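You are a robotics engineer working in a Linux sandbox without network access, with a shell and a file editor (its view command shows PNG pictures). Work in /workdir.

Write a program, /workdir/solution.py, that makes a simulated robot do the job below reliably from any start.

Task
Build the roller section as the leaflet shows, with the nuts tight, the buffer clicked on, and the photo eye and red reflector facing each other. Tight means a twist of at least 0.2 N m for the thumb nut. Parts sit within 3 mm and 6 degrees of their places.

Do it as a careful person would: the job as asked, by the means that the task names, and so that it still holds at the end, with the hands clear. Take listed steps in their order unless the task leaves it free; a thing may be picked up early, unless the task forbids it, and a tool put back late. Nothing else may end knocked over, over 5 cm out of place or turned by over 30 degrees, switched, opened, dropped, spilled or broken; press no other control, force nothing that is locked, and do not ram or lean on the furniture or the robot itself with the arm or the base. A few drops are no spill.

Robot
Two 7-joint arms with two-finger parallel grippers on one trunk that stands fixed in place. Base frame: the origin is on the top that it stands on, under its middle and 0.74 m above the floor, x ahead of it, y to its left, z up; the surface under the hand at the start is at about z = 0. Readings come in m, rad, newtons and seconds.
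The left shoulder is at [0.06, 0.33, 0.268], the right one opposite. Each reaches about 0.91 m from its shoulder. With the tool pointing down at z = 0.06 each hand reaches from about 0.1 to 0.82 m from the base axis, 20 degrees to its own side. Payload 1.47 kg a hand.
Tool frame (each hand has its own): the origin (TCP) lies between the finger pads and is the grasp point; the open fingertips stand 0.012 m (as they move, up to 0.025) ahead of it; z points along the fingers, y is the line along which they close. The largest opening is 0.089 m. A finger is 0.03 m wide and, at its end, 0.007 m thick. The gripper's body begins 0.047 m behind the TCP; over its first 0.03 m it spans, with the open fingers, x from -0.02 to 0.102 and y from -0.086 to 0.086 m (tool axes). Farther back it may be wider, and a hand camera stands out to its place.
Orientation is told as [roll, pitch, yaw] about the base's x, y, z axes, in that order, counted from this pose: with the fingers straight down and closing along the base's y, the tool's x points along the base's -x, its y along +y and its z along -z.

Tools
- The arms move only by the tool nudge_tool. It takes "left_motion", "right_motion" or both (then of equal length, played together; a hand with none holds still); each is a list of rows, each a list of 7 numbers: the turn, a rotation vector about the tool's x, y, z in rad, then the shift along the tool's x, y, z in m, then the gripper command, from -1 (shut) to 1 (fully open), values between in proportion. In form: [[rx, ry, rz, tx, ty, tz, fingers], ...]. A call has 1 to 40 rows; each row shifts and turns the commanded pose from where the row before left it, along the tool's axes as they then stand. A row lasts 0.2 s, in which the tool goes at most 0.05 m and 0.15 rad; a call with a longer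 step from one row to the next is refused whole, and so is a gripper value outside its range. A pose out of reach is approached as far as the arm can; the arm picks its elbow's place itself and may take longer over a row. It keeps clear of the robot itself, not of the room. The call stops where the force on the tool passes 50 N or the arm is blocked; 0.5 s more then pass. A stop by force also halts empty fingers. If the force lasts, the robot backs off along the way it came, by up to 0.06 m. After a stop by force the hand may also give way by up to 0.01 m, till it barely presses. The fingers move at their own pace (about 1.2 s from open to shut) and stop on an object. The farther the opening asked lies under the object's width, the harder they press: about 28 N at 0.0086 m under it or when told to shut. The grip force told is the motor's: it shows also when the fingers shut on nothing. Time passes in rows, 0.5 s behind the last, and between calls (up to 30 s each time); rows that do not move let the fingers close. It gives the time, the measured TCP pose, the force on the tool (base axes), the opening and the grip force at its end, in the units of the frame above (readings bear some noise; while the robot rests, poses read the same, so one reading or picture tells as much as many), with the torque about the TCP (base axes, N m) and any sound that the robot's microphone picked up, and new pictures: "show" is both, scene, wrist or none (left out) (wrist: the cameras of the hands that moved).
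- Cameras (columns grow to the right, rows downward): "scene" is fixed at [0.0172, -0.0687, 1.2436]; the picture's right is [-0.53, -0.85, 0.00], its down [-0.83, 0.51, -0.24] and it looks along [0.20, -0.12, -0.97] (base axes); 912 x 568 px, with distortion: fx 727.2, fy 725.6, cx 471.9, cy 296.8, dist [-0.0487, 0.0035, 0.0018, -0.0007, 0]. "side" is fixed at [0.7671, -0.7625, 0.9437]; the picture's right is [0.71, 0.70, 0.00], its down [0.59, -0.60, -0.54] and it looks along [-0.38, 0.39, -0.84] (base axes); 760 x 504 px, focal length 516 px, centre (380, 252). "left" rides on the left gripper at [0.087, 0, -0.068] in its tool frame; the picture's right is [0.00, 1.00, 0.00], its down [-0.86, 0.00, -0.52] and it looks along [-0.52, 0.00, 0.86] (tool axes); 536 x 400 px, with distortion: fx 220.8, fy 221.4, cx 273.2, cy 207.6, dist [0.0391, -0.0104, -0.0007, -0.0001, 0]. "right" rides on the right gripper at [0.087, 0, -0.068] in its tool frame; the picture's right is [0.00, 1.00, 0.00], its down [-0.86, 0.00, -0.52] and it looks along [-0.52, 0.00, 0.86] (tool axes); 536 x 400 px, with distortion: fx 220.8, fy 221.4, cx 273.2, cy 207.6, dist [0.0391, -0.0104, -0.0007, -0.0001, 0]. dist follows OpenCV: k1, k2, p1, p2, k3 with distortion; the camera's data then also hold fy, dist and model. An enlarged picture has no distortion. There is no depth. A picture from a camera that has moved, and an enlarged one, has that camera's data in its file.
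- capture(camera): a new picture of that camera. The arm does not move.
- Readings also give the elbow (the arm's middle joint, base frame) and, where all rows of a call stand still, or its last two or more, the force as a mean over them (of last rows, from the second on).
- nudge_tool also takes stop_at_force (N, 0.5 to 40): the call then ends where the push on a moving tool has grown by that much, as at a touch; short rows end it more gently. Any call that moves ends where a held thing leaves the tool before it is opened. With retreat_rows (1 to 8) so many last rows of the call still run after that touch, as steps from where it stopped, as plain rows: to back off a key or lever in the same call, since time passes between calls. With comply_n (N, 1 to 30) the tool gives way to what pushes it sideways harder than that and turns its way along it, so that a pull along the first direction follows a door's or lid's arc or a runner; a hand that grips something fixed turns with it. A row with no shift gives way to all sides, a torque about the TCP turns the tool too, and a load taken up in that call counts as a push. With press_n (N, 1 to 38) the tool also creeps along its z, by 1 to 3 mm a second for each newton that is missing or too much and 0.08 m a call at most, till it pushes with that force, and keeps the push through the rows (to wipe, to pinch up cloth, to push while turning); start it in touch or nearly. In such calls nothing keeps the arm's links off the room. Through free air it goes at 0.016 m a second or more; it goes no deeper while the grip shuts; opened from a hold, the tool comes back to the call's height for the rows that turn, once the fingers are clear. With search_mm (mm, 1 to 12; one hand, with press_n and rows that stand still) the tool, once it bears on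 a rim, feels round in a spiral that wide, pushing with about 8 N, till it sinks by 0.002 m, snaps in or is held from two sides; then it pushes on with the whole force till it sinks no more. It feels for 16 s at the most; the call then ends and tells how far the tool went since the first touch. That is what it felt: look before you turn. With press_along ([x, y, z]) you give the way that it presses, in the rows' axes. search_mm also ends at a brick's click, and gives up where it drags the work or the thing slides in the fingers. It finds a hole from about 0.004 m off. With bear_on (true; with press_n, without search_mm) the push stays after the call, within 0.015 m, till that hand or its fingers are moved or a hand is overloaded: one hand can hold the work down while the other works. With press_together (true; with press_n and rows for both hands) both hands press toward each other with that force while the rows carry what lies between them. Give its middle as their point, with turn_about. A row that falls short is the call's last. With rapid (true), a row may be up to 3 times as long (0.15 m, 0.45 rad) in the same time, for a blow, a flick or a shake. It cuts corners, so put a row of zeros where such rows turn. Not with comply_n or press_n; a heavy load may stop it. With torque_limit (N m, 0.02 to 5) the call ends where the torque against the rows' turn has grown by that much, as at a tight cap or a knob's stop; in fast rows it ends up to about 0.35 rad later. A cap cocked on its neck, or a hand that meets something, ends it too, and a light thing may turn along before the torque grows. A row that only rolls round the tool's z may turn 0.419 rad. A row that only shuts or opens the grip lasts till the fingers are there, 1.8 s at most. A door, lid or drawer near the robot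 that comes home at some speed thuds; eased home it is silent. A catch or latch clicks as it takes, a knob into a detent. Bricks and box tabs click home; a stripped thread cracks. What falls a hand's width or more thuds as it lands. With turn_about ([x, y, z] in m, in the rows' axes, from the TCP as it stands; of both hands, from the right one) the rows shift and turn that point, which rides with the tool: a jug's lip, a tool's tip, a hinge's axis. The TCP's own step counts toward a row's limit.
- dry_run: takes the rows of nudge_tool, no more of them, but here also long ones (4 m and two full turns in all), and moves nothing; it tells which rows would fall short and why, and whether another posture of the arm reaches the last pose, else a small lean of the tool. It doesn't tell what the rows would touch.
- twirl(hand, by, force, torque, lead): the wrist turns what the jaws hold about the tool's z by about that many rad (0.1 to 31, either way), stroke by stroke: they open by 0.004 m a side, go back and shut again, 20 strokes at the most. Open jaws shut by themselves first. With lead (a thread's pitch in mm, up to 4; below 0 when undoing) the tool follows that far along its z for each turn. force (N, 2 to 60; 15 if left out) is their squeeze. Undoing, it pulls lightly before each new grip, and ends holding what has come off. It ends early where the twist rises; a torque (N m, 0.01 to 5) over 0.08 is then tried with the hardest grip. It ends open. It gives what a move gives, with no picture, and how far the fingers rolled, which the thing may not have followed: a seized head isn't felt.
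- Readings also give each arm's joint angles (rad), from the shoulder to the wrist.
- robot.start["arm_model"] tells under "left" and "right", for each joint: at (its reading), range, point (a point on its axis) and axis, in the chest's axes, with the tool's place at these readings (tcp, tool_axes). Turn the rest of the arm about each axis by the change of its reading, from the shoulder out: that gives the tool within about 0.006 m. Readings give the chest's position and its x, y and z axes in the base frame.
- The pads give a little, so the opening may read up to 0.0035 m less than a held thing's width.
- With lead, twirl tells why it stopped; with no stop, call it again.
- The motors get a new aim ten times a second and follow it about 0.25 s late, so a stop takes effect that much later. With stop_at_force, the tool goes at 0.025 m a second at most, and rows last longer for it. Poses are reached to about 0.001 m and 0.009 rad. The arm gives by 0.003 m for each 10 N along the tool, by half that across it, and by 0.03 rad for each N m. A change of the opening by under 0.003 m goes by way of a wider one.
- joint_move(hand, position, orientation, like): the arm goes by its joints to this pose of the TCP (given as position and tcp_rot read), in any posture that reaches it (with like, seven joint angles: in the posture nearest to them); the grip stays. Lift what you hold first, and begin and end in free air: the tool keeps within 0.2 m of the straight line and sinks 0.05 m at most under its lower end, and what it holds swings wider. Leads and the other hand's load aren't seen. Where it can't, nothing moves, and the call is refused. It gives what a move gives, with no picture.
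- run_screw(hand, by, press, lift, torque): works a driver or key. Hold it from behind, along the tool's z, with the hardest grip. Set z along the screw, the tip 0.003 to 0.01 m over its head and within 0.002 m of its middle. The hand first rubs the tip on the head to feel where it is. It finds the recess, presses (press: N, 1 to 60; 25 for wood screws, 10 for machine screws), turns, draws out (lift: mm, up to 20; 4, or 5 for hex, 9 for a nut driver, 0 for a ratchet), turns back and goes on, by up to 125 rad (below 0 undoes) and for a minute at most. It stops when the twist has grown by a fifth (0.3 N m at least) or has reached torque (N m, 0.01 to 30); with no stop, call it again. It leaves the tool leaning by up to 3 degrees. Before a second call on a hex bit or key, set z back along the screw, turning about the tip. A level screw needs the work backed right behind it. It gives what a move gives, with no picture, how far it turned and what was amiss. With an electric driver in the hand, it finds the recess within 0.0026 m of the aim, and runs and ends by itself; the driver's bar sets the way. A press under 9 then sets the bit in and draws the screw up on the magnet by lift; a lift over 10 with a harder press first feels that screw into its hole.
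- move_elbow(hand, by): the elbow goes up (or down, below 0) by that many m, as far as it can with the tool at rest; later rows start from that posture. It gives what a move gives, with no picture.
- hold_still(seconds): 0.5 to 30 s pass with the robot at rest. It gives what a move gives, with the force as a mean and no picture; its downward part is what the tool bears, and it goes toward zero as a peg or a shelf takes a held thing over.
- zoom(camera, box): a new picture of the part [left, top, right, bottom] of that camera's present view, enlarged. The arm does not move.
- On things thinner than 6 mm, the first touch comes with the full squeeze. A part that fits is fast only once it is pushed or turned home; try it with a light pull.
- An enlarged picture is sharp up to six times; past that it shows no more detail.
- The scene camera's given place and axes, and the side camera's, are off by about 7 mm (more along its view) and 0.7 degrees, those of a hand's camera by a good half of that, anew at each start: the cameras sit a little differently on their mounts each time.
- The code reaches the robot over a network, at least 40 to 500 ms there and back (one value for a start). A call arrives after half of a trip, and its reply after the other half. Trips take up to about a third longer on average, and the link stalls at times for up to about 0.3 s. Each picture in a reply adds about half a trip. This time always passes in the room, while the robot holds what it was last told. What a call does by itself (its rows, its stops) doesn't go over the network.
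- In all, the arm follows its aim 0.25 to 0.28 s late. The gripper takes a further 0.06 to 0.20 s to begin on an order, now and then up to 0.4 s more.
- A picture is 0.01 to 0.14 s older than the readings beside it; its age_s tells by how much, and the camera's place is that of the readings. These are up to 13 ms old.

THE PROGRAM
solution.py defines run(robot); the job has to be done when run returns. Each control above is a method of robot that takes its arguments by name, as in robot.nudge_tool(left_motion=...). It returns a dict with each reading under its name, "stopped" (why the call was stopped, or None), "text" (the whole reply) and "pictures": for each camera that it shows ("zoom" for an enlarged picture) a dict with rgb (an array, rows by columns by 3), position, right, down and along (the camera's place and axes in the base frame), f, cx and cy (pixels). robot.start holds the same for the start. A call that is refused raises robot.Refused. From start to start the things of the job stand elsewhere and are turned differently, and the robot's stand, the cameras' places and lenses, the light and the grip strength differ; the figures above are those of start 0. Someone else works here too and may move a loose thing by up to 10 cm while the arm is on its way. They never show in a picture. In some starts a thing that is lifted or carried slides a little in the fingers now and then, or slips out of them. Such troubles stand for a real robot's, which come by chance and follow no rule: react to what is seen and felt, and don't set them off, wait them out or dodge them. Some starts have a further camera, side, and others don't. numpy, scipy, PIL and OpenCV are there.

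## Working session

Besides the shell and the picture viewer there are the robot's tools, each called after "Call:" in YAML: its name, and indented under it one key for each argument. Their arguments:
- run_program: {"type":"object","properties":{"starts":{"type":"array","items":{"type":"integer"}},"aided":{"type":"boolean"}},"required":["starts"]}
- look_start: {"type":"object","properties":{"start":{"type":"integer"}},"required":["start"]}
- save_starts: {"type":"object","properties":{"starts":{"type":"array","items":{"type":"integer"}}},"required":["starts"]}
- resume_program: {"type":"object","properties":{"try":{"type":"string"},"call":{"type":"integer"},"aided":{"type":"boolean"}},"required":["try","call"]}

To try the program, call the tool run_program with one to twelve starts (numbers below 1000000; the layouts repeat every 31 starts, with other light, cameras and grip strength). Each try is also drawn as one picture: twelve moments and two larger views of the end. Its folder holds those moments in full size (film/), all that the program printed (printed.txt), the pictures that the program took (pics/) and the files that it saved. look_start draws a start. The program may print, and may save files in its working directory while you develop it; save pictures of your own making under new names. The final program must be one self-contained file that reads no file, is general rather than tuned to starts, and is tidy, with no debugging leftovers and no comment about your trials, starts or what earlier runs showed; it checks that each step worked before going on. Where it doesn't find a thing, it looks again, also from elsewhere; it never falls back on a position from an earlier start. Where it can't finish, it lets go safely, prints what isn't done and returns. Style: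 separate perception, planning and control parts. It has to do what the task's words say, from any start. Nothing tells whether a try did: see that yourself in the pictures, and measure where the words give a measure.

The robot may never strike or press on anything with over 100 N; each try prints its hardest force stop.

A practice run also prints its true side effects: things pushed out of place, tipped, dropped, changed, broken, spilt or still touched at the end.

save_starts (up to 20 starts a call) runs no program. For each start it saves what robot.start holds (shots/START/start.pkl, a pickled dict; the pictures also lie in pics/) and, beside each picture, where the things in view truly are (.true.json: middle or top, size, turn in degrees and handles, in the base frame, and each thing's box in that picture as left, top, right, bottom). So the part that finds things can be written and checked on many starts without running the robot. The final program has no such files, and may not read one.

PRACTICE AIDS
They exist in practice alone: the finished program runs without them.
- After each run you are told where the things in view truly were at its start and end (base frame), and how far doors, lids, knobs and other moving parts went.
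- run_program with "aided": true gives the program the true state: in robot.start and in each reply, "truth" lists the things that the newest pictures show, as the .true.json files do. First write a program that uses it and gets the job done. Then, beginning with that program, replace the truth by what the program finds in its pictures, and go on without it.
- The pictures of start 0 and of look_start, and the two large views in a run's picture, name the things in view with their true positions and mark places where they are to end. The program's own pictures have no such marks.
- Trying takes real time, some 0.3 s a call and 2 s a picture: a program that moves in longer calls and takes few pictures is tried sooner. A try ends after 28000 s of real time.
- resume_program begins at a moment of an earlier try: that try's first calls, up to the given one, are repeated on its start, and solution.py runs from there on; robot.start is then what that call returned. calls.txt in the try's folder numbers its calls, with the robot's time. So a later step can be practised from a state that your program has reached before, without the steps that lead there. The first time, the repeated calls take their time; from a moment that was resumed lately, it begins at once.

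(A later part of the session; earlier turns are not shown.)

```bash
cd /workdir; ls; wc -l src/*.py; cat mk
```

```text
backup
dev_edit.py
dev_fallen.py
dev_fit0.py
dev_gt.py
dev_load.py
dev_names.py
dev_plan.py
dev_plate.py
dev_show.py
dev_stock.py
dev_trace.py
dev_truth.py
dev_tt.py
dev_util.py
dev_watch.sh
mk
pics
py
runs
shots
solution.py
src
start0
tr
    19 src/00_header.py
   185 src/10_geometry.py
   197 src/20_kit.py
    53 src/25_robot.py
   270 src/30_camera.py
   391 src/32_find.py
   186 src/33_askew.py
   136 src/34_scene.py
   559 src/40_plan.py
   209 src/50_arm.py
   634 src/60_build.py
   164 src/dev_tail.py
    68 src/explore2.py
    36 src/explore_base.py
  3107 total
#!/bin/sh
# ./mk            final build (diagnostic prints stripped);  ./mk "dict(...)"  development build
cd /workdir
python3 - "$1" <<'P'
import ast, glob, re, sys
text = "\n\n\n".join(open(f).read().strip("\n") for f in sorted(glob.glob("src/[0-9]*.py"))) + "\n"
if sys.argv[1]:
    text += open("src/dev_tail.py").read().replace("dict(MODE)", sys.argv[1])
else:
    text = re.sub(r'(?m)^ *print\("  .*\n', "", text)
ast.parse(text)
open("solution.py", "w").write(text)
print(text.count("\n"), "lines")
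P
```

```bash
cd /workdir; cat src/50_arm.py
```

```text
# ======================================================================================================================
# Control: one arm
# ======================================================================================================================

SHUT = -1.0
MOST_ROWS = 40


class Trouble(Exception):
    """Something did not go as planned; the step may be tried again."""


class Link:
    """The robot, its latest readings, and the sounds that it has heard."""

    def __init__(self, robot):
        self.robot, self.reading, self.sounds = robot, robot.start, ""

    def call(self, name, **arguments):
        """Calls a control that gives readings, and returns why it stopped, if it did."""
        try:
            self.reading = getattr(self.robot, name)(**arguments)
        except self.robot.Refused as refusal:
            raise Trouble(f"the robot refused a call ({refusal})") from refusal
        self.sounds += str(self.reading.get("heard") or "")
        return self.reading["stopped"]


class Arm:
    """One arm. load is the grasp by which it holds a part, and inside the access by which it has gone in among things."""

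    def __init__(self, link, hand):
        self.link, self.hand, self.camera = link, hand, Camera()
        self.load, self.inside = None, None
        self.lens = link.robot.start["pictures"][hand]
        self.aim, self.grip = self.pose, self._grip_for(self.opening)

    def _read(self, name):
        return self.link.reading[f"{self.hand}_{name}"]

    @property
    def pose(self):
        return pose_of(self._read("position"), Rotation.from_euler("xyz", self._read("tcp_rot")).as_matrix()) @ FINGERS_DOWN

    @property
    def opening(self):
        return self._read("opening")

    @property
    def polar(self):
        """The polar pose, with the roll counted the way the last joint has really turned."""
        polar = to_polar(self.hand, self.pose)
        joint = OUTWARD[self.hand] * self._read("joint angles")[6]
        polar[3] = joint + wrapped(polar[3] - joint)
        return polar

    @property
    def holding(self):
        return self.load is not None and self.opening > min(self.load.width - 6 * MM, 12 * MM)

    @property
    def held(self):
        """The part in the fingers, as a list."""
        return [Thing(self.load.kind, self.pose @ inverse(self.load.hold))] if self.load else []

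    @property
    def wound_up(self):
        """Whether the first and the third joint have drifted against each other, which uses up their range."""
        angles = self._read("joint angles")
        return abs(angles[0] - angles[2]) > 1.3

    @staticmethod
    def _grip_for(opening):
        return float(np.clip(2 * opening / WIDEST - 1, SHUT, 1.0))

    def _rows(self, poses, longest=ROW_SHIFT, widest=ROW_TURN):
        """Rows through the poses. They start from the measured pose, which takes out the error of the last move."""
        here = between(self.aim, self.pose, 0.5)
        here[:3, 3] = self.pose[:3, 3]
        rows = []
        for pose in poses:
            distance, angle = gap(here, pose)
            count, start = max(1, int(np.ceil(max(distance / longest, angle / widest) - 0.05))), here
            for k in range(count):
                there = between(start, pose, (k + 1) / count)
                change = inverse(here) @ there
                rows.append([*map(float, rotation_vector(change)), *map(float, change[:3, 3]), self.grip])
                here = there
        return rows

    def _still(self, count):
        return [[0.0] * 6 + [self.grip]] * count

    def _play(self, rows, **options):
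        for first in range(0, len(rows), MOST_ROWS):
            stopped = self.link.call("nudge_tool", **{f"{self.hand}_motion": rows[first:first + MOST_ROWS]}, **options)
            if stopped:
                self.aim = self.pose
                return stopped
        return None

    def reaches(self, poses):
        """Asks the robot whether the tool can go through these poses from where it is."""
        rows = self._rows(poses, np.inf, np.inf)
        try:
            return f"{self.hand} hand would fall short" not in self.link.robot.dry_run(**{f"{self.hand}_motion": rows})
        except self.link.robot.Refused:
            return False

    def move(self, *poses):
        """Goes through the poses in free air."""
        for way in (poses, poses[-1:]):
            stopped = self._play(self._rows(way) + self._still(2))
            distance, angle = gap(self.pose, poses[-1])
            arrived = not stopped and distance < 0.008 and angle < 0.06
            self.aim = poses[-1] if arrived else self.pose
            if arrived:
                return
            if stopped or distance > 0.05:
                break
        if self.load and not self.holding:
            raise Trouble(f"the {self.load.kind.name} has slipped out of the fingers")
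        raise Trouble(f"the {self.hand} arm did not get where it should ({stopped or 'it fell short'})")

    def settle(self, goal, tolerance=0.7 * MM):
        """Corrects the pose until this one is met."""
        for _ in range(4):
            distance, angle = gap(self.pose, goal)
            if np.linalg.norm((self.pose - goal)[:2, 3]) < tolerance and distance < 3 * MM and angle < 0.007:
                break
            self.move(goal)

    def approach(self, goal, force):
        """Goes slowly to this pose, or till it meets this force. Tells how far before the pose it ended."""
        direction = unit((goal - self.pose)[:3, 3])
        if not self._play(self._rows([goal], 0.01) + self._still(1), stop_at_force=force):
            self.aim = goal
        return (goal - self.pose)[:3, 3] @ direction

    def lower(self, height, force):
        """Goes straight down to this height, or till it meets this force."""
        self.approach(pose_of((*self.pose[:2, 3], height), between(self.aim, self.pose, 0.5)[:3, :3]), force)

    def unwind(self):
        """Takes the posture that leaves the joints the most range. The hand has to be high over the table."""
        half = -OUTWARD[self.hand] * float(self.polar[1]) / 2
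        with contextlib.suppress(Trouble):
            self.link.call("joint_move", hand=self.hand, position=list(self._read("position")),
                           orientation=list(self._read("tcp_rot")), like=[half, 0.1, half, 1.55, 0.0, 1.5, 0.0])
        self.aim = self.pose

    def ease(self):
        """Yields to what bears on the tool, since a strain that is left would jerk the next move."""
        for _ in range(6):
            force, torque = np.array(self._read("ft_force")), self._read("torque")[2]
            force[2] = max(force[2] - 2.0, 0.0)
            if np.linalg.norm(force) < 2.5 and abs(torque) < 0.2:
                break
            axes = self.pose[:3, :3]
            row = [*(0.025 * torque * UP @ axes).tolist(), *(0.4 * MM * force @ axes).tolist(), self.grip]
            self._play([row] + self._still(2))
            print("  eased", np.round(force, 1), round(torque, 2), "->", np.round(self._read("ft_force"), 1), np.round(self._read("torque"), 2))
        self.aim = self.pose

    def press(self, force, rows=2, **options):
        """Pushes straight down with this force, and eases off again."""
        stopped = self._play(self._still(rows), press_n=force, press_along=(-self.pose[2, :3]).tolist(), **options)
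        self.ease()
        return stopped

    def set_opening(self, opening, wait=True):
        """Without wait, the fingers go there during the next move."""
        self.grip = self._grip_for(opening)
        if wait:
            self._play(self._still(2))

    def feel_in(self, width):
        """Presses lightly and feels round for a hole. Tells whether the held part sank into one or is held by one."""
        return "held from two sides" in (self.press(8, search_mm=width / MM) or "")

    def twirl(self, torque, lead):
        """Turns what is between the fingers on. Tells how far, and why it stopped, if it did."""
        stopped = self.link.call("twirl", hand=self.hand, by=31, force=15, torque=torque, lead=lead / MM)
        self.aim, self.grip = self.pose, self._grip_for(self.opening)
        return self.link.reading.get("fingers rolled", 0.0), stopped or ""

    def _pixels(self, points):
        local = moved(inverse(self.pose @ self.camera.mount), points)
        return local[..., :2] / np.maximum(local[..., 2:], 0.01) * self.lens["f"] + (self.lens["cx"], self.lens["cy"])

    def look(self, thing=None, share=0.56, spot=None):
        """An enlarged view of this thing, or else one that takes this share of the picture and shows the table under
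        the hand, or round this spot."""
        size = np.array(self.lens["rgb"].shape[1::-1])
        half = share * size / 2
        middle = np.array([size[0] / 2, half[1]])
        if spot is not None:
            middle = np.clip(middle, self._pixels(spot) - 0.6 * half, self._pixels(spot) + 0.6 * half)
        if thing:
            pixels = self._pixels(moved(thing.pose, thing.kind.shape.corners))
            low, high = np.clip([pixels.min(axis=0) - 25, pixels.max(axis=0) + 25], 0, size)
            half = size / 2 * np.clip(((high - low) / size).max(), 0.3, 0.85)
            middle = np.array([(low[0] + high[0]) / 2, max((low[1] + high[1]) / 2, high[1] - half[1])])
        middle = np.clip(middle, half, size - half)
        edges = [round(float(edge)) for edge in (*(middle - half), *(middle + half))]
        reply = self.link.robot.zoom(camera=self.hand, box=edges)
        return View(reply["pictures"]["zoom"], self.camera, self.pose, self.opening)
```

```bash
cd /workdir; cat src/60_build.py
```

```text
# ======================================================================================================================
# Control: getting about and looking
# ======================================================================================================================

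SURVEYS = (((0.5, 55), (0.5, 5), (0.5, -45), (0.27, -65), (0.27, 0), (0.27, 70)),
           ((0.56, 75), (0.56, 30), (0.56, -20), (0.4, -70), (0.36, -30), (0.36, 35), (0.3, 100)))
PARKED = 0.5, 85


class Impossible(Exception):
    """The job can't be finished."""


class Observer:
    """Moves the working arm about and keeps the scene up to date.

    missing lists the kind and the last position of each part that has left its known place, and doubts the parts that
    a view has lately failed to show."""

    def __init__(self, robot):
        self.link = Link(robot)
        self.arms = {hand: Arm(self.link, hand) for hand in HANDS}
        self.arm, self.scene, self.missing, self.doubts = None, None, [], []

    def use(self, hand):
        """Makes this the working hand, with the other one out of its way."""
        if self.arm is not self.arms[hand]:
            self.arm = self.arms[other(hand)]
            self.swing(*PARKED)
            self.arm = self.arms[hand]
        self.limber_up()

    def limber_up(self):
        """Unwinds the working arm if it needs that and is empty."""
        arm = self.arm
        if arm.wound_up and not arm.load:
            self.travel(aloft(arm.hand, PARKED[0], np.clip(OUTWARD[arm.hand] * np.degrees(arm.polar[1]), -20, PARKED[1])))
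            arm.unwind()

    def swing(self, reach, bearing):
        """Goes high over the table. An arm that does not get there may be wound up, and tries once more."""
        end = aloft(self.arm.hand, reach, bearing)
        try:
            self.travel(end)
        except Trouble:
            self.limber_up()
            self.travel(end)

    def way(self, hand, start, end, opening, grasp=None, absent=None):
        things = self.scene.without(absent) if self.scene else []
        return route(Room(things + self.arms[other(hand)].held), hand, start, to_polar(hand, end), opening, grasp)

    def travel(self, end, opening=None):
        arm = self.arm
        poses = self.way(arm.hand, arm.polar, end, max(arm.opening, opening or 0.0), arm.load)
        if poses is None:
            raise Trouble(f"there is no clear way for the {arm.hand} arm")
        if opening:
            arm.set_opening(opening, wait=False)
        arm.move(*poses)

    def view_of(self, position, height=SURVEY_HEIGHT, roll=0.0):
        """A view from as nearly above this position as the working arm gets with room to spare."""
        arm, room = self.arm, Room(self.scene.things)
        polar = to_polar(arm.hand, shift(*position[:2], height) @ FINGERS_DOWN)
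        polar[[0, 1, 3]] = np.clip(polar[0], 0.27, 0.58 if height > 0.3 else 0.62), np.clip(polar[1], -1.9, 1.9), roll
        for share in np.linspace(0.0, 1.0, 13):
            tool = from_polar(arm.hand, polar + share * ((0.42, 0.0, SURVEY_HEIGHT + 0.04, roll, 0.0, 0.0) - polar))
            if min(room.round_hand(tool, arm.opening)) > 0.018:
                break
        self.travel(tool)
        return arm.look(spot=np.array([*position[:2], 0.02]))

    def views_of(self, position, height, rolls):
        """Views of a position from as many of these sides as can be had, with the hand that gets above it best."""
        reaches = {hand: np.linalg.norm(position[:2] - SHOULDERS[hand][:2]) for hand in HANDS}
        nearest = min(HANDS, key=reaches.get)
        self.use(self.arm.hand if reaches[self.arm.hand] < 0.62 and reaches[nearest] > 0.3 else nearest)
        views = []
        for roll in sorted(rolls, reverse=bool(self.arm.polar[3] > 0)):
            with contextlib.suppress(Trouble):
                views.append(self.view_of(position, height, roll))
        return views or [self.arm.look()]

    def survey(self, stations):
        """Views of the whole table from both hands."""
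        views = []
        for hand in HANDS if self.arm is not self.arms["right"] else HANDS[::-1]:
            self.use(hand)
            for reach, bearing in stations:
                with contextlib.suppress(Trouble):
                    self.swing(reach, bearing)
                views.append(self.arm.look())
        return views

    def plate_views(self, plate):
        """Views of the plate from opposite sides with each hand."""
        views = []
        for hand in (self.arm.hand, other(self.arm.hand)):
            self.use(hand)
            for roll in (1.5, 0.0, -1.5):
                with contextlib.suppress(Trouble):
                    views.append(self.view_of(plate.pose[:3, 3], 0.29 if roll else 0.2, roll))
        return views

    def get_bearings(self):
        """Finds the plate, calibrates the hands' cameras on it, and takes stock."""
        views = self.survey(SURVEYS[0])
        for arm in self.arms.values():
            balance(arm.camera, [view for view in views if view.camera is arm.camera])
        plate = find_plate(views)
        if plate is None:
            views += self.survey(SURVEYS[1])
            plate = find_plate(views)
        if plate is None:
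            raise Impossible("the bed plate was not found")
        calibrate([plate], views, loose=True)
        self.scene = Scene(plate, views)
        views += self.plate_views(plate)
        calibrate([plate], views, loose=True)
        self.scene.take_stock(views)
        marks = [thing for thing in self.scene.loose if thing.score > 0.6 and thing.kind in (*LONG_PARTS, STOP)]
        calibrate([plate] + marks, views)
        if any(self.scene.lacking(kind) for kind in PARTS):
            self.scene.add_parts(self.survey(SURVEYS[1]), PARTS)

    def forget(self, thing):
        if thing in self.scene.loose:
            self.scene.loose.remove(thing)
            self.missing.append((thing.kind, thing.pose[:3, 3]))

    def doubt(self, thing):
        """Has a part looked for anew, unless that was done before and it was found as it was. Tells which."""
        if any(map(thing.resembles, self.doubts)):
            return False
        self.doubts.append(thing)
        self.forget(thing)
        return True

    def refresh(self, views):
        """Checks the loose things in these views. Tells whether none has gone."""
        gone = [thing for thing in self.scene.refresh(views) if self.doubt(thing)]
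        for thing in gone:
            print(f"a {thing.kind.name} is not seen where it was")
        return not gone

    def watch_plate(self):
        """Brings the plate's pose up to date from the hover, or from higher up if that fails."""
        arm, scene = self.arm, self.scene
        before, hover = scene.plate.pose, arm.aim
        if not scene.refresh_plate([arm.look(share=0.7)], arm.held):
            for roll in (0.0, 1.5, -1.5):
                if scene.refresh_plate([self.view_of(before[:3, 3], roll=roll)], arm.held, far=True):
                    break
            else:
                raise Trouble("the bed plate was not recognised")
            self.travel(hover)
        if gap(before, scene.plate.pose)[0] > 0.015 or gap(before, scene.plate.pose)[1] > 0.08:
            raise Trouble("the bed plate has moved")

    def pin_down(self, kind, views, area):
        """Looks in these views for a part that lies any way, and makes sure of it from close by. Tells whether it did."""
        scene = self.scene
        if any(view.frames(view.project(scene.plate.pose[:3, 3])) for view in views):
            scene.refresh_plate(views)
        self.refresh(views)
        for guess in find_anyhow(kind, views, scene.things, area):
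            close = self.views_of(guess.pose[:3, 3], 0.27 if kind in LONG_PARTS else 0.17, (-1.4, 0.0, 1.4))
            near = area.around(guess.pose[:3, 3], kind.shape.radius + 0.05)
            found = find_anyhow(kind, close, scene.things, near, [guess])
            print("  found", kind.name, [(round(t.score, 2), t.askew, np.round(t.pose[:3, 3] / MM).tolist(), np.round(t.pose[2, :3], 2).tolist()) for t in [guess] + found[:1]])
            if found and (found[0].score > 0.45 or (guess.score > SURE and guess.resembles(found[0]))):
                scene.loose.append(found[0])
                return True
        return False

    def seek(self, kind, position):
        """Looks for a lacking part round the position where it was last, if there is one, and then everywhere else."""
        table = self.scene.table
        if position is not None:
            views = self.views_of(position, SURVEY_HEIGHT, (-1.6, 0.0, 1.6))
            if self.pin_down(kind, views, table.around(position, 0.22 + kind.shape.radius)):
                return
        for stations in (SURVEYS[0], None, SURVEYS[1]):
            if self.pin_down(kind, self.survey(stations) if stations else self.plate_views(self.scene.plate), table):
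                return

    def find_missing(self):
        while self.missing:
            kind, position = self.missing[0]
            if self.scene.lacking(kind) > 0:
                self.seek(kind, position)
            self.missing.pop(0)


# ======================================================================================================================
# Control: the job
# ======================================================================================================================

ATTEMPTS = 22
NUT_TORQUE = 0.35
AIMS = ((0, 0, 0), (0, 0, 0), (2, 0, 0), (-2, 0, 0), (0, 2, 0), (0, -2, 0), (0, 0, 0.012), (0, 0, -0.012))


@dataclass
class Tally:
    """The accesses that went wrong in a step, how often no way was left, how often the buffer went home without a click,
    and how far the nut has been run down."""
    setbacks: list = field(default_factory=list)
    dead_ends: int = 0
    silences: int = 0
    turned: float = 0.0


class Builder(Observer):
    """Builds the parts in, one at a time.

    transfer is the latest one, and tally what has been learnt in the present step."""

    def __init__(self, robot):
        super().__init__(robot)
        self.transfer, self.tally, self.done, self.turn_overs = None, Tally(), [], 0

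    def enter(self, access, tool, distance):
        """Goes from the hover to this distance before a pose."""
        self.arm.inside = access
        self.arm.move(access.before(tool, distance))

    def withdraw(self):
        """Goes back to the hover, the way it came. A held part is first lifted straight up."""
        arm = self.arm
        access, here = arm.inside, pose_of(arm.pose[:3, 3], arm.aim[:3, :3])
        rise = min(NEAR, max(0.0, access.hover[2, 3] - here[2, 3]))
        freed = shift(z=min(rise, 0.01 * bool(arm.load))) @ here
        arm.move(freed, access.before(freed, rise), pose_of(access.hover[:3, 3], here[:3, :3]))
        arm.inside = None

    def let_go(self):
        self.arm.set_opening(self.arm.inside.opening)
        self.arm.load = None
        self.withdraw()

    def check_load(self):
        """Makes sure that the part is still held, and notes if it has slid or turned between the pads."""
        arm, grasp = self.arm, self.arm.load
        if not arm.holding:
            raise Trouble(f"the {grasp.kind.name} has slipped out of the fingers")
        across, forward, pitch = slip_in_hand(grasp.kind, arm.held[0].pose, arm.look(arm.held[0]))
        part = inverse(grasp.hold)
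        grasp.hold = inverse(pose_of(part[:3, 3] + (across, 0.0, forward), (turn(y=pitch) @ part)[:3, :3]))
        grasp.sag += max(forward, 0.0)

    def is_fresh(self, *accesses):
        return not any(access.resembles(setback) for access in accesses for setback in self.tally.setbacks)

    def choose(self, step):
        """The best transfer that has not gone wrong before and that the robot confirms to be in reach."""
        planner = Planner(self.scene, step, self.arm.hand)
        for transfers in (planner.transfers(), planner.shoves()):
            for transfer in itertools.islice((each for each in transfers if self.is_fresh(each.pick, each.put)), 120):
                pick, onward = transfer.pick, self.way_on(transfer)
                if onward:
                    self.use(pick.hand)
                    going = self.way(pick.hand, self.arm.polar, pick.hover, pick.opening)
                    if going and self.arm.reaches(thinned(going) + pick.way_in() + onward):
                        return transfer
        return None

    def way_on(self, transfer):
        """Some of the poses that the hand goes through once it is at the part, or None if there is no clear way."""
        pick, put, grasp = transfer.pick, transfer.put, transfer.grasp
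        if transfer.shoved:
            return [*put.way_in()[::-1], put.hover]
        carrying = self.way(pick.hand, to_polar(pick.hand, pick.hover), put.hover, grasp.width, grasp, transfer.thing)
        return carrying and [pick.hover, *thinned(carrying), *put.way_in()]

    def close_in(self, transfer):
        """Brings the open hand near the part, looking on the way. Tells False if things have been moved."""
        arm, thing, pick, planned = self.arm, transfer.thing, transfer.pick, transfer.thing.pose
        self.travel(pick.hover, pick.opening)
        high = arm.look()
        if not self.refresh([high]):
            return False
        if thing.kind is NUT and abs(planned[2, 2]) > 0.999:
            thing.pose = pose_of(thing.pose[:3, 3], planned[:3, :3])
        distance, angle = gap(planned, thing.pose)
        if distance > 4 * MM or angle > 0.1:
            return False
        self.enter(pick, thing.pose @ transfer.grasp.hold, NEAR)
        if not self.scene.confirm(thing, high, arm.look(thing)) and self.doubt(thing):
            raise Trouble(f"the {thing.kind.name} does not look as expected from close by")
        return True

    def grip(self, grasp, access, tool, tolerance=2.5 * MM):
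        """Goes the last of the way to a tool pose and closes the fingers on the part there."""
        arm, name = self.arm, grasp.kind.name
        short = arm.approach(access.before(tool, NEARER), 6)
        if short < 5 * MM:
            arm.settle(access.before(tool, NEARER), np.clip((access.opening - grasp.width) / 6, 0.6 * MM, 1.2 * MM))
            short = arm.approach(tool, 6)
            if grasp.kind in ROLLERS and 3 * MM < short < 0.022:
                short = arm.approach(tool, 16)
        if short > 4 * MM:
            raise Trouble(f"the fingers met something above the {name}")
        arm.set_opening(0.0)
        if not -2.5 * MM - tolerance < arm.opening - grasp.width < tolerance:
            arm.set_opening(max(access.opening, arm.opening + 6 * MM))
            raise Trouble(f"the fingers did not close on the {name}")
        error = inverse(tool) @ arm.pose
        grasp.hold = grasp.hold @ shift(error[0, 3], 0.0, error[2, 3]) @ turn(y=rotation_vector(error)[1])

    def pick(self, transfer):
        thing = transfer.thing
        try:
            self.grip(transfer.grasp, transfer.pick, thing.pose @ transfer.grasp.hold, (5 if thing.askew else 2.5) * MM)
< truncated lines 318-329 >
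...pped where it lies, so it is pushed along")
        if arm.approach(transfer.pick.before(start, NEARER), 6) > 4 * MM or arm.approach(start, 6) > 4 * MM:
            self.forget(thing)
            raise Trouble(f"the fingers met something beside the {thing.kind.name}")
        arm.approach(shift(*way) @ start, 12)
        thing.pose = shift(*(arm.pose - start)[:2, 3]) @ thing.pose
        self.forget(thing)
        arm.inside = transfer.put
        arm.move(shift(*-5 * MM * unit(way)) @ arm.pose)
        self.withdraw()

    def hand_over(self, transfer):
        """Holds the part out for the other hand, which takes it by two other faces."""
        giver, (grasp, take) = self.arm, transfer.taking
        self.travel(transfer.put.tool)
        self.check_load()
        tool = giver.held[0].pose @ grasp.hold
        self.arm = taker = self.arms[take.hand]
        self.travel(take.hover, take.opening)
        if not giver.holding:
            raise Trouble(f"the {grasp.kind.name} has slipped out of the fingers")
        self.enter(take, tool, NEAR)
        self.grip(grasp, take, tool)
        taker.load, taker.inside = grasp, None
        self.arm, giver.inside = giver, transfer.put
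        self.let_go()
        self.use(taker.hand)

    def set_down(self, put, target, sure=False):
        """Lays the held part on the table, which levels a long one that has turned between the pads. Unless it is sure
        to lie as planned, it is then looked at anew."""
        arm, kind = self.arm, self.arm.load.kind
        self.travel(put.hover)
        arm.inside, lowest = put, put.before(put.tool, -6 * MM)
        short = arm.approach(put.before(put.tool, NEAR), 10)
        short = arm.approach(lowest, 4) if short < 5 * MM else short + NEAR
        if short > 0.011 and arm.holding and kind in (*LONG_PARTS, *ROLLERS):
            short, sure = arm.approach(lowest, 10), False
        if short > 0.011 and arm.holding:
            self.scene.bumps.append(Thing(kind, target))
        if short > 0.03 and arm.holding:
            raise Trouble(f"the {kind.name} met something on its way down")
        thing = Thing(kind, plainest(kind, target))
        self.scene.loose.append(thing)
        if not sure or short > 0.011:
            self.forget(thing)
        self.let_go()

    def build_in(self, step, transfer):
        """Brings the held part into its place and lets go of it. Where it doesn't go in, the aim is varied a little."""
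        arm, put = self.arm, transfer.put
        place = inverse(self.scene.plate.pose) @ transfer.target
        self.travel(put.hover)
        for trial, (along, across, yaw) in enumerate(AIMS):
            self.check_load()
            if gap(arm.load.hold, arm.load.planned)[1] > (0.12 if trial and step.kind in LONG_PARTS else 0.3):
                raise Trouble(f"the {step.kind.name} has turned in the fingers")
            self.watch_plate()
            target = self.scene.plate.pose @ place
            goal = target @ flat_pose(along * MM, across * MM, yaw) @ arm.load.hold
            self.enter(put, goal, step.entry + 6 * MM)
            arm.settle(put.before(goal, step.entry + 6 * MM))
            if self.seat(step, target, patient=trial >= 2) or not arm.holding:
                if step.kind in (SLEEVE, EYE, REFLECTOR) and gap(arm.pose, goal)[1] > 0.03:
                    arm.approach(pose_of(arm.pose[:3, 3], goal[:3, :3]), 10)
                self.scene.built.append(step)
                self.let_go()
                return
            self.withdraw()
            if self.stop_seems_inverted:
                break
        raise Trouble(f"the {step.kind.name} does not go into its place")

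    @property
    def stop_seems_inverted(self):
        """The end stop looks the same either way up, but the buffer clicks only onto its top."""
        return self.tally.silences >= 4 and self.turn_overs < 4

    def seat(self, step, target, patient):
        """Lowers the held part, feeling for the way in where it catches. Tells whether it got to its place; a nut only
        goes as far as the start of the thread. A long part that stands on a stud's tip is felt in only if patient."""
        arm, kind, grasp = self.arm, step.kind, self.arm.load
        height = (target @ grasp.hold)[2, 3] + THREAD_LENGTH * (kind is NUT)
        corners = kind.shape.corners
        ends = corners[[corners[:, 0].argmin(), corners[:, 0].argmax()]] * (kind is not NUT)
        self.link.sounds, slack = "", 1.7 * MM - grasp.sag * (kind is NUT)
        for _ in range(3):
            arm.lower(height - 3 * MM - grasp.sag, 8)
            if kind is BUFFER and "snap" not in self.link.sounds and arm.holding:
                arm.press(28, rows=8)
            elif step.entry > 0.02 and slack < arm.pose[2, 3] - height < 0.01 and arm.holding:
                print("  firmer", kind.name, round((arm.pose[2, 3] - height) / MM, 1))
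                arm.lower(height - 3 * MM - grasp.sag, 15)
            above = arm.pose[2, 3] - height
            if kind in LONG_PARTS and above > step.entry - 5 * MM and not patient:
                return False
            if above > slack and arm.holding and "snap" not in self.link.sounds:
                slack = (4.2 if arm.feel_in((3 if kind is NUT else 4) * MM) else 1.7) * MM
            aside = np.linalg.norm((moved(arm.held[0].pose, ends) - moved(target, ends))[:, :2], axis=1).max()
            print("  seat", kind.name, round(above / MM, 1), round((arm.pose[2, 3] - height) / MM, 1), "aside", round(aside / MM, 1), np.round((inverse(arm.pose) @ (arm.held[0].pose - target))[:2, 3] / MM, 1), self.link.sounds)
            if kind is BUFFER and "snap" in self.link.sounds:
                return True
            if not arm.holding or aside > 6.5 * MM:
                return False
            if kind is BUFFER and above < slack:
                self.tally.silences += 1
                return False
            if kind is not BUFFER and arm.pose[2, 3] - height < slack:
                return True
        return False

    def verify(self, step):
        """Looks whether a part that felt seated is at its place. If it isn't seen there, it is looked for elsewhere."""
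        scene = self.scene
        place = scene.plate.pose @ step.place
        if scene.shows_built(step, [self.arm.look(Thing(step.kind, place))]):
            return
        views = self.views_of(place[:3, 3], 0.24, (-1.2, 1.2))
        scene.built.remove(step)
        scene.refresh_plate(views, [Thing(step.kind, place)])
        if not scene.shows_built(step, views):
            known = len(scene.loose_of(step.kind))
            self.missing.append((step.kind, place[:3, 3]))
            self.find_missing()
            parts = scene.loose_of(step.kind)
            there = [thing for thing in parts if scene.is_at(step, thing.pose)]
            if len(parts) > known and not there:
                raise Trouble(f"the {step.kind.name} is not in its place")
            scene.loose = [thing for thing in scene.loose if thing not in there]
        scene.built.append(step)

    def tighten(self, step):
        """Runs a nut down its stud till it is tight."""
        grasp, ways = Planner(self.scene, step, self.arm.hand).twirlings()
        for way in sorted(ways, key=lambda way: not self.is_fresh(way)):
            self.use(way.hand)
            going = self.way(way.hand, self.arm.polar, way.hover, way.opening)
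            if going and self.arm.reaches([*thinned(going), *way.way_in()]):
                break
        else:
            raise Impossible("no way was found to turn the thumb nut")
        self.tally.setbacks.append(way)
        before = self.scene.plate.pose
        self.travel(way.hover, way.opening)
        self.watch_plate()
        goal = self.scene.plate.pose @ inverse(before) @ way.tool
        self.enter(way, goal, NEARER + 0.01)
        self.grip(grasp, way, goal)
        doubted, whole = self.tally.turned > 0, 2 * np.pi * THREAD_LENGTH / THREAD_PITCH
        for _ in range(6):
            angle, stopped = self.arm.twirl(NUT_TORQUE, THREAD_PITCH)
            self.tally.turned += max(angle, 0.1)
            print("  twirl", angle, stopped, round((self.arm.pose[2, 3] - goal[2, 3]) / MM, 1))
            if "rose to the torque" in stopped and (doubted or self.tally.turned > 0.6 * whole):
                self.withdraw()
                return
            if stopped or self.arm.pose[2, 3] < goal[2, 3] - THREAD_LENGTH - 3 * MM:
                break
        raise Trouble("the thumb nut did not get tight")

    def note_losses(self):
        """Notes if a part has left the fingers. It will lie a little way back from where the hand came to a stop."""
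        for arm in self.arms.values():
            if arm.load and not arm.holding:
                back = (self.transfer.thing.pose - arm.pose)[:3, 3] * (1, 1, 0)
                self.missing.append((arm.load.kind, arm.pose[:3, 3] + unit(back) * min(0.1, np.linalg.norm(back))))
                arm.load = None
                arm.set_opening(0.008)

    def recover(self, step):
        """Gets the hands up and empty, and one of them out of the way."""
        arm, idle = self.arm, self.arms[other(self.arm.hand)]
        self.note_losses()
        if arm.inside:
            hover = arm.inside.hover
            if not arm.load:
                arm.set_opening(max(arm.inside.opening, arm.opening))
            with contextlib.suppress(Trouble):
                self.withdraw()
            self.note_losses()
            arm.inside = None
            arm.move(hover)
        if idle.load:
            self.use(idle.hand)
        elif OUTWARD[idle.hand] * idle.polar[1] < np.radians(PARKED[1] - 20):
            self.arm = idle
            self.use(arm.hand)
        if self.arm.load:
            self.set_down(*self.choose_spot(step))

    def choose_spot(self, step):
        """The way to a spot for the held part, if possible one from which a hand can go on with it."""
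        arm, planner = self.arm, Planner(self.scene, step, self.arm.hand)
        grasp = replace(arm.load, hold=arm.load.planned)
        for going_on in (True, False):
            for put, target in itertools.islice(planner.set_downs(arm.hand, grasp, going_on=going_on), 12):
                carrying = self.way(arm.hand, arm.polar, put.hover, arm.opening, arm.load)
                if carrying and self.is_fresh(put) and arm.reaches([*thinned(carrying), *put.way_in()]):
                    self.tally.setbacks.append(put)
                    return put, target
        raise Impossible(f"there is no room to lay the {arm.load.kind.name} down")

    def advance(self, step):
        """Takes the step's part one transfer further. After that, the oldest setback gets another chance."""
        self.find_missing()
        if not self.scene.loose_of(step.kind):
            self.seek(step.kind, None)
        parts = self.scene.loose_of(step.kind)
        if not parts:
            raise Impossible(f"no {step.kind.name} was found")
        transfer = self.choose(step)
        if transfer is None:
            self.start_afresh(parts)
        self.transfer = transfer
        self.tally.setbacks.append(transfer.pick)
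        if not self.close_in(transfer):
            self.tally.setbacks.pop()
            return
        if transfer.shoved:
            self.shove(transfer)
            return
        self.pick(transfer)
        self.tally.setbacks[-1] = transfer.put
        if transfer.final:
            self.build_in(step, transfer)
        elif transfer.taking:
            self.hand_over(transfer)
        else:
            self.set_down(transfer.put, transfer.target, sure=not transfer.thing.askew and transfer.put.tool[2, 2] < -0.99)
        self.tally.setbacks = self.tally.setbacks[1:-1]

    def start_afresh(self, parts):
        """With no way left, those that went wrong get another chance, and else the parts are looked at anew."""
        if not self.tally.setbacks:
            self.tally.dead_ends += 1
            if self.tally.dead_ends > 2:
                raise Impossible(f"no hand can get at the {parts[0].kind.name}")
            for thing in parts:
                self.forget(thing)
        self.tally.setbacks = []
        raise Trouble(f"no way was found to bring the {parts[0].kind.name} to its place")

    def take_back(self):
        """Counts the end stop as a loose part again, and one that is upside down."""
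        step = self.done.pop()
        print(f"{step.name}: the buffer does not click onto it, so it is turned over")
        self.scene.built.remove(step)
        self.scene.loose.append(Thing(step.kind, self.scene.plate.pose @ step.place, inverted=True))
        self.turn_overs += 1

    def carry_out(self, step):
        """Works at a step till it is done, or till the one before it has to be done again."""
        self.tally, self.doubts = Tally(), []
        for _ in range(ATTEMPTS):
            try:
                self.recover(step)
                if self.stop_seems_inverted:
                    self.take_back()
                    return
                if step not in self.scene.built:
                    self.advance(step)
                if step in self.scene.built:
                    self.verify(step)
                    if step.kind is NUT:
                        self.tighten(step)
                    self.done.append(step)
                    print(f"{step.name}: done")
                    return
            except Trouble as trouble:
                print(f"{step.name}: {trouble}")
                if any(arm.load and not arm.holding for arm in self.arms.values()):
                    self.tally.setbacks = self.tally.setbacks[:-1]
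        raise Impossible(f"{step.name} could not be built in")

    def build(self):
        self.get_bearings()
        while len(self.done) < len(STEPS):
            self.carry_out(STEPS[len(self.done)])

    def finish(self):
        """Lays down whatever is still held, on what is under it if there is no better way, and takes the hand clear."""
        if self.scene and len(self.done) < len(STEPS):
            with contextlib.suppress(Impossible, Trouble):
                self.recover(STEPS[len(self.done)])
        try:
            arm = self.arm
            if arm.holding:
                arm.inside = arm.inside or Access(arm.hand, arm.pose, arm.pose, UP, arm.opening + 10 * MM, 0.0)
                arm.lower(0.0, 4)
                self.let_go()
            self.swing(*PARKED)
        except Trouble as trouble:
            print("The hand could not be put away:", trouble)


def thinned(poses):
    return poses[::-max(3, len(poses) // 12 + 1)][::-1]


def run(robot):
    builder = Builder(robot)
    try:
        builder.build()
    except Exception as reason:
        print(f"Giving up: {reason}. Not done:", ", ".join(step.name for step in STEPS[len(builder.done):]))
    builder.finish()
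```

```bash
cd /workdir; cat src/00_header.py src/10_geometry.py src/25_robot.py; cat /tmp/t6.py
```

```text
"""Builds the roller section of the leaflet with two arms.

The file has five parts: geometry, the kit (what the leaflet shows), perception, planning and control.
Lengths are in metres and angles in radians; a pose is a 4 x 4 matrix in the robot's base frame.
"""
import contextlib
import itertools
from dataclasses import dataclass, field, replace
from functools import cached_property, lru_cache

import cv2
import numpy as np
from scipy.ndimage import maximum_filter
from scipy.spatial import ConvexHull
from scipy.spatial.transform import Rotation

HANDS = ("left", "right")
MM = 0.001


# ======================================================================================================================
# Geometry
# ======================================================================================================================

def pose_of(position=(0.0, 0.0, 0.0), rotation=None):
    pose = np.eye(4)
    pose[:3, 3] = position
    if rotation is not None:
        pose[:3, :3] = rotation
    return pose


def shift(x=0.0, y=0.0, z=0.0):
    return pose_of((x, y, z))


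def turn(x=0.0, y=0.0, z=0.0):
    """The pose that turns by this rotation vector."""
    return pose_of(rotation=cv2.Rodrigues(np.array([x, y, z], float))[0])


def flat_pose(x, y, yaw, z=0.0):
    return shift(x, y, z) @ turn(z=yaw)


def twist(values):
    """The pose for three shifts and a rotation vector."""
    return shift(*values[:3]) @ turn(*values[3:6])


def inverse(pose):
    return pose_of(-pose[:3, :3].T @ pose[:3, 3], pose[:3, :3].T)


def moved(pose, points):
    return np.asarray(points) @ pose[:3, :3].T + pose[:3, 3]


def rotation_vector(pose):
    return Rotation.from_matrix(pose[:3, :3]).as_rotvec()


def gap(a, b):
    """Distance and angle between two poses."""
    return float(np.linalg.norm(a[:3, 3] - b[:3, 3])), float(np.linalg.norm(rotation_vector(inverse(a) @ b)))


def yaw_of(pose):
    return float(np.arctan2(pose[1, 0], pose[0, 0]))


def wrapped(angle, period=2 * np.pi):
    return (angle + period / 2) % period - period / 2


def unit(vectors):
    return vectors / np.maximum(np.linalg.norm(vectors, axis=-1, keepdims=True), 1e-12)


def swinging(direction, goal):
    """The least turn that takes one unit vector to another."""
    return turn(*unit(np.cross(direction, goal)) * np.arccos(np.clip(direction @ goal, -1.0, 1.0)))


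def between(a, b, share):
    """The pose that lies this share of the straight way from a to b."""
    return pose_of(a[:3, 3] + share * (b[:3, 3] - a[:3, 3]), (a @ turn(*share * rotation_vector(inverse(a) @ b)))[:3, :3])


def spaced(a, b, step):
    """Evenly spaced points between a and b, without the ends."""
    count = max(1, round(np.linalg.norm(b - a) / step))
    return a + (np.arange(count)[:, None] + 0.5) / count * (b - a)


class Solid:
    """A convex body. Its tint names the colour it shows; a body that is not drawn gives no edges to look for."""

    def __init__(self, points, tint=None, drawn=True):
        self.points, self.tint, self.drawn = np.asarray(points, float), tint, drawn
        self.hull = ConvexHull(self.points)
        self.planes = self.hull.equations[np.unique(self.hull.equations.round(6), axis=0, return_index=True)[1]]

    def placed(self, pose):
        return Solid(moved(pose, self.points), self.tint, self.drawn)

    def edges(self):
        """Each edge's two ends and the normals of the two faces that meet there."""
        hull = self.hull
        for face, neighbours in enumerate(hull.neighbors):
            for corner, other in enumerate(neighbours):
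                first, second = hull.equations[face, :3], hull.equations[other, :3]
                if other > face and first @ second < 0.9999:
                    a, b = self.points[np.delete(hull.simplices[face], corner)]
                    yield a, b, first, second


def box(xs, ys, zs, tint=None, drawn=True):
    """A box from three ranges in millimetres; a single number is a width about zero."""
    ranges = [(-r / 2, r / 2) if np.isscalar(r) else r for r in (xs, ys, zs)]
    return Solid(np.array(list(itertools.product(*ranges))) * MM, tint, drawn)


def ring(x, y, z, radius, sides=24, phase=0.0):
    """The corners of a level polygon, from millimetres."""
    angles = phase + np.arange(sides) * 2 * np.pi / sides
    return np.column_stack([x + radius * np.cos(angles), y + radius * np.sin(angles), np.full(sides, z)]) * MM


def lathe(x, y, profile, tint=None, sides=24, phase=0.0, drawn=True):
    """An upright convex body from (height, radius) pairs in millimetres."""
    return Solid(np.vstack([ring(x, y, z, radius, sides, phase) for z, radius in profile]), tint, drawn)


class Shape:
    """A rigid thing made of solids and flat outlines, sampled along its edges and over its faces."""

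    def __init__(self, solids, outlines=(), step=2 * MM):
        self.solids = list(solids)
        self.planes = np.vstack([solid.planes for solid in self.solids])
        self.first_planes = np.cumsum([0] + [len(solid.planes) for solid in self.solids[:-1]])
        self.corners = np.vstack([solid.points for solid in self.solids])
        self.low, self.high = self.corners.min(axis=0), self.corners.max(axis=0)
        self.middle, self.radius = (self.low + self.high) / 2, np.linalg.norm(self.high - self.low) / 2
        self._sample_edges(outlines, step)
        self._sample_faces(step)

    def _sample_edges(self, outlines, step):
        lines = [edge for solid in self.solids if solid.drawn for edge in solid.edges()]
        for corners, normal in outlines:
            lines += [(a, b, normal, normal) for a, b in zip(corners, np.roll(corners, -1, axis=0))]
        rows = [np.concatenate([point, unit(b - a), first, second])
                for a, b, first, second in lines for point in spaced(a, b, step)]
        rows = np.array(rows).reshape(-1, 12)
        points, _, first, second = np.split(rows, 4, axis=1)
        outside = self.distance(points + 0.1 * MM * (first + second)) > 0
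        across = 0.1 * MM * (first - second)
        seam = outside & (np.minimum(self.distance(points + across), self.distance(points - across)) < -0.01 * MM)
        buried = self.distance(points) < -0.1 * MM
        self.edge_points, self.tangents, self.first, self.second = np.split(rows[~seam & ~buried], 4, axis=1)
        bend = (self.first * self.second).sum(axis=1)
        self.sharp = (bend < 0.6) | (bend > 0.9999)
        self.edge_weights = np.ones(len(self.sharp))

    def _sample_faces(self, step):
        random = np.random.default_rng(0)
        points, normals, tints = [], [], []
        for solid in self.solids:
            triangles = solid.points[solid.hull.simplices]
            areas = np.linalg.norm(np.cross(triangles[:, 1] - triangles[:, 0], triangles[:, 2] - triangles[:, 0]), axis=1)
            count = int(np.clip(areas.sum() / (2 * step) ** 2, 12, 600))
            chosen = random.choice(len(areas), count, p=areas / areas.sum())
            points.append(np.einsum("nk,nkd->nd", random.dirichlet([1, 1, 1], count), triangles[chosen]))
            normals.append(solid.hull.equations[chosen, :3])
            tints += [solid.tint or ""] * count
        self.face_points, self.face_normals, self.face_tints = np.vstack(points), np.vstack(normals), np.array(tints)

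    @cached_property
    def skin(self):
        """Points spread over the whole surface."""
        points = np.vstack([self.corners, self.edge_points, self.face_points])
        return points[np.unique(np.round(points / (3 * MM)), axis=0, return_index=True)[1]]

    def _heights(self, points):
        return points @ self.planes[:, :3].T + self.planes[:, 3]

    def distance(self, points):
        """A lower bound of the points' distance, below zero inside."""
        return np.maximum.reduceat(self._heights(points), self.first_planes, axis=1).min(axis=1)

    def hides(self, points, eye, margin):
        """Which points lie behind this shape, grown by the margin, as seen from the eye."""
        sight = points - eye
        along = np.clip((sight @ (self.middle - eye)) / (sight * sight).sum(axis=1), 0.0, 1.0)
        near = np.linalg.norm(eye + along[:, None] * sight - self.middle, axis=1) < self.radius + abs(margin)
        hidden = np.zeros(len(points), bool)
        if near.any():
            at_point = self._heights(points[near]) - margin
            rate = self._heights(eye) - margin - at_point
            crossing = -at_point / np.where(np.abs(rate) < 1e-12, 1e-12, rate)
            enter = np.maximum.reduceat(np.where(rate < 0, crossing, 0.0), self.first_planes, axis=1)
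            leave = np.minimum.reduceat(np.where(rate >= 0, crossing, 1.0), self.first_planes, axis=1)
            hidden[near] = (np.maximum(enter, 0.0) < np.minimum(leave, 1.0)).any(axis=1)
        return hidden
# ======================================================================================================================
# The robot's body
# ======================================================================================================================

WIDEST = 88.9 * MM
FINGERS_DOWN = np.diag([-1.0, 1.0, -1.0, 1.0])
SHOULDERS = {"left": np.array([0.06, 0.33, 0.268]), "right": np.array([0.06, -0.33, 0.268])}
OUTWARD = {"left": 1, "right": -1}
WRIST_BEHIND, WRIST_ASIDE = 0.247, 0.076
FINGER_BOXES = 4
CAMERA_MOUNT = shift(0.087, 0.0, -0.0675) @ turn(y=-0.5434) @ turn(z=np.pi / 2)


def other(hand):
    return HANDS[1 - HANDS.index(hand)]


def tip_reach(opening):
    """How far the fingertips stand ahead of the TCP."""
    return np.sqrt(0.055 ** 2 - (opening / 2 - 0.009) ** 2) - 0.030


@lru_cache(maxsize=None)
def hand_boxes(opening_mm):
    """The hand as boxes, each a lower and an upper corner in the tool's axes: the fingers first, then the rest."""
    half, tip = opening_mm / 2, tip_reach(opening_mm * MM) / MM
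    side = [((-15, 15), (half, half + 11), (tip - 38, tip)), ((-15, 15), (half, half + 24), (tip - 52, tip - 38)),
            ((-18, 18), (half, 50 + 0.6 * half), (-50, tip - 52))]
    sides = [ranges for x, (y0, y1), z in side for ranges in ((x, (y0, y1), z), (x, (-y1, -y0), z))]
    body = [((-27, 27), (-60 - 0.6 * half, 60 + 0.6 * half), (-85, -47)), ((-40, 40), (-54, 54), (-170, -85)),
            ((-58, -34), (-15, 15), (-120, -80)), ((20, 113), (-20, 20), (-104, -62)), ((-46, 46), (-46, 46), (-300, -170))]
    return np.array(sides + body).transpose(0, 2, 1) * MM


@lru_cache(maxsize=None)
def finger_shape(opening_mm):
    """The parts of the hand that its own camera sees."""
    return Shape([box(*corners.T / MM) for corners in hand_boxes(opening_mm)[:7]], step=0.05)


def stand_shape():
    solids = [lathe(0, 0, [(0, 53), (48, 53)], sides=12), lathe(0, 0, [(48, 30), (80, 30)], sides=8),
              box((-110, 76), 60, (78, 100)), lathe(-7, 0, [(100, 20), (700, 20)], sides=8)]
    for x, y, _ in np.array(list(SHOULDERS.values())) / MM:
        solids += [lathe(x, y, [(0, 66), (16, 66)], sides=12), lathe(x, y, [(16, 53), (330, 53)], sides=12)]
    return Shape(solids, step=6 * MM)


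STAND = stand_shape()
SHOULDER_SWEEP = Shape([lathe(x / MM, y / MM, [(170, 115), (620, 115)], sides=12) for x, y, _ in SHOULDERS.values()],
                       step=0.01)


exec(open('/workdir/dev_load.py').read())
import re
H=Shape([lathe(0,0,[(0,48),(110,48)],sides=12).placed(shift(z=0.268)@turn(x=np.pi/2)), box(96,(-110,0),(268,400))],step=6*MM)
K=Kind('h',0,H,'')
for r in sorted(glob.glob('/workdir/runs/0[23]*_start*')):
    if not os.path.exists(r+'/log.pkl'): continue
    log=pickle.load(open(r+'/log.pkl','rb')); out=[]; j=[]
    for i,e in enumerate(log):
        t=e[2].get('text','')
        m=re.findall(r'.*leant.*',t)
        if m: out.append((i,m))
        if 'left_position' in e[2]:
            for h in HANDS:
                o=other(h); T=tool_of(e[2],h)
                if np.linalg.norm(T[:2,3]-SHOULDERS[o][:2])<0.3:
                    room=Room([Thing(K,flat_pose(*SHOULDERS[o][:2],-e[2][o+'_joint angles'][0]))],())
                    c=room.clearances(T,hand_boxes(round(e[2][h+'_opening']/MM)))[0].min()
                    if c<0.02: out.append((i,h[0],round(c*1000),round(np.degrees(-e[2][o+'_joint angles'][0]))))
    if out: print(os.path.basename(r),out)
```

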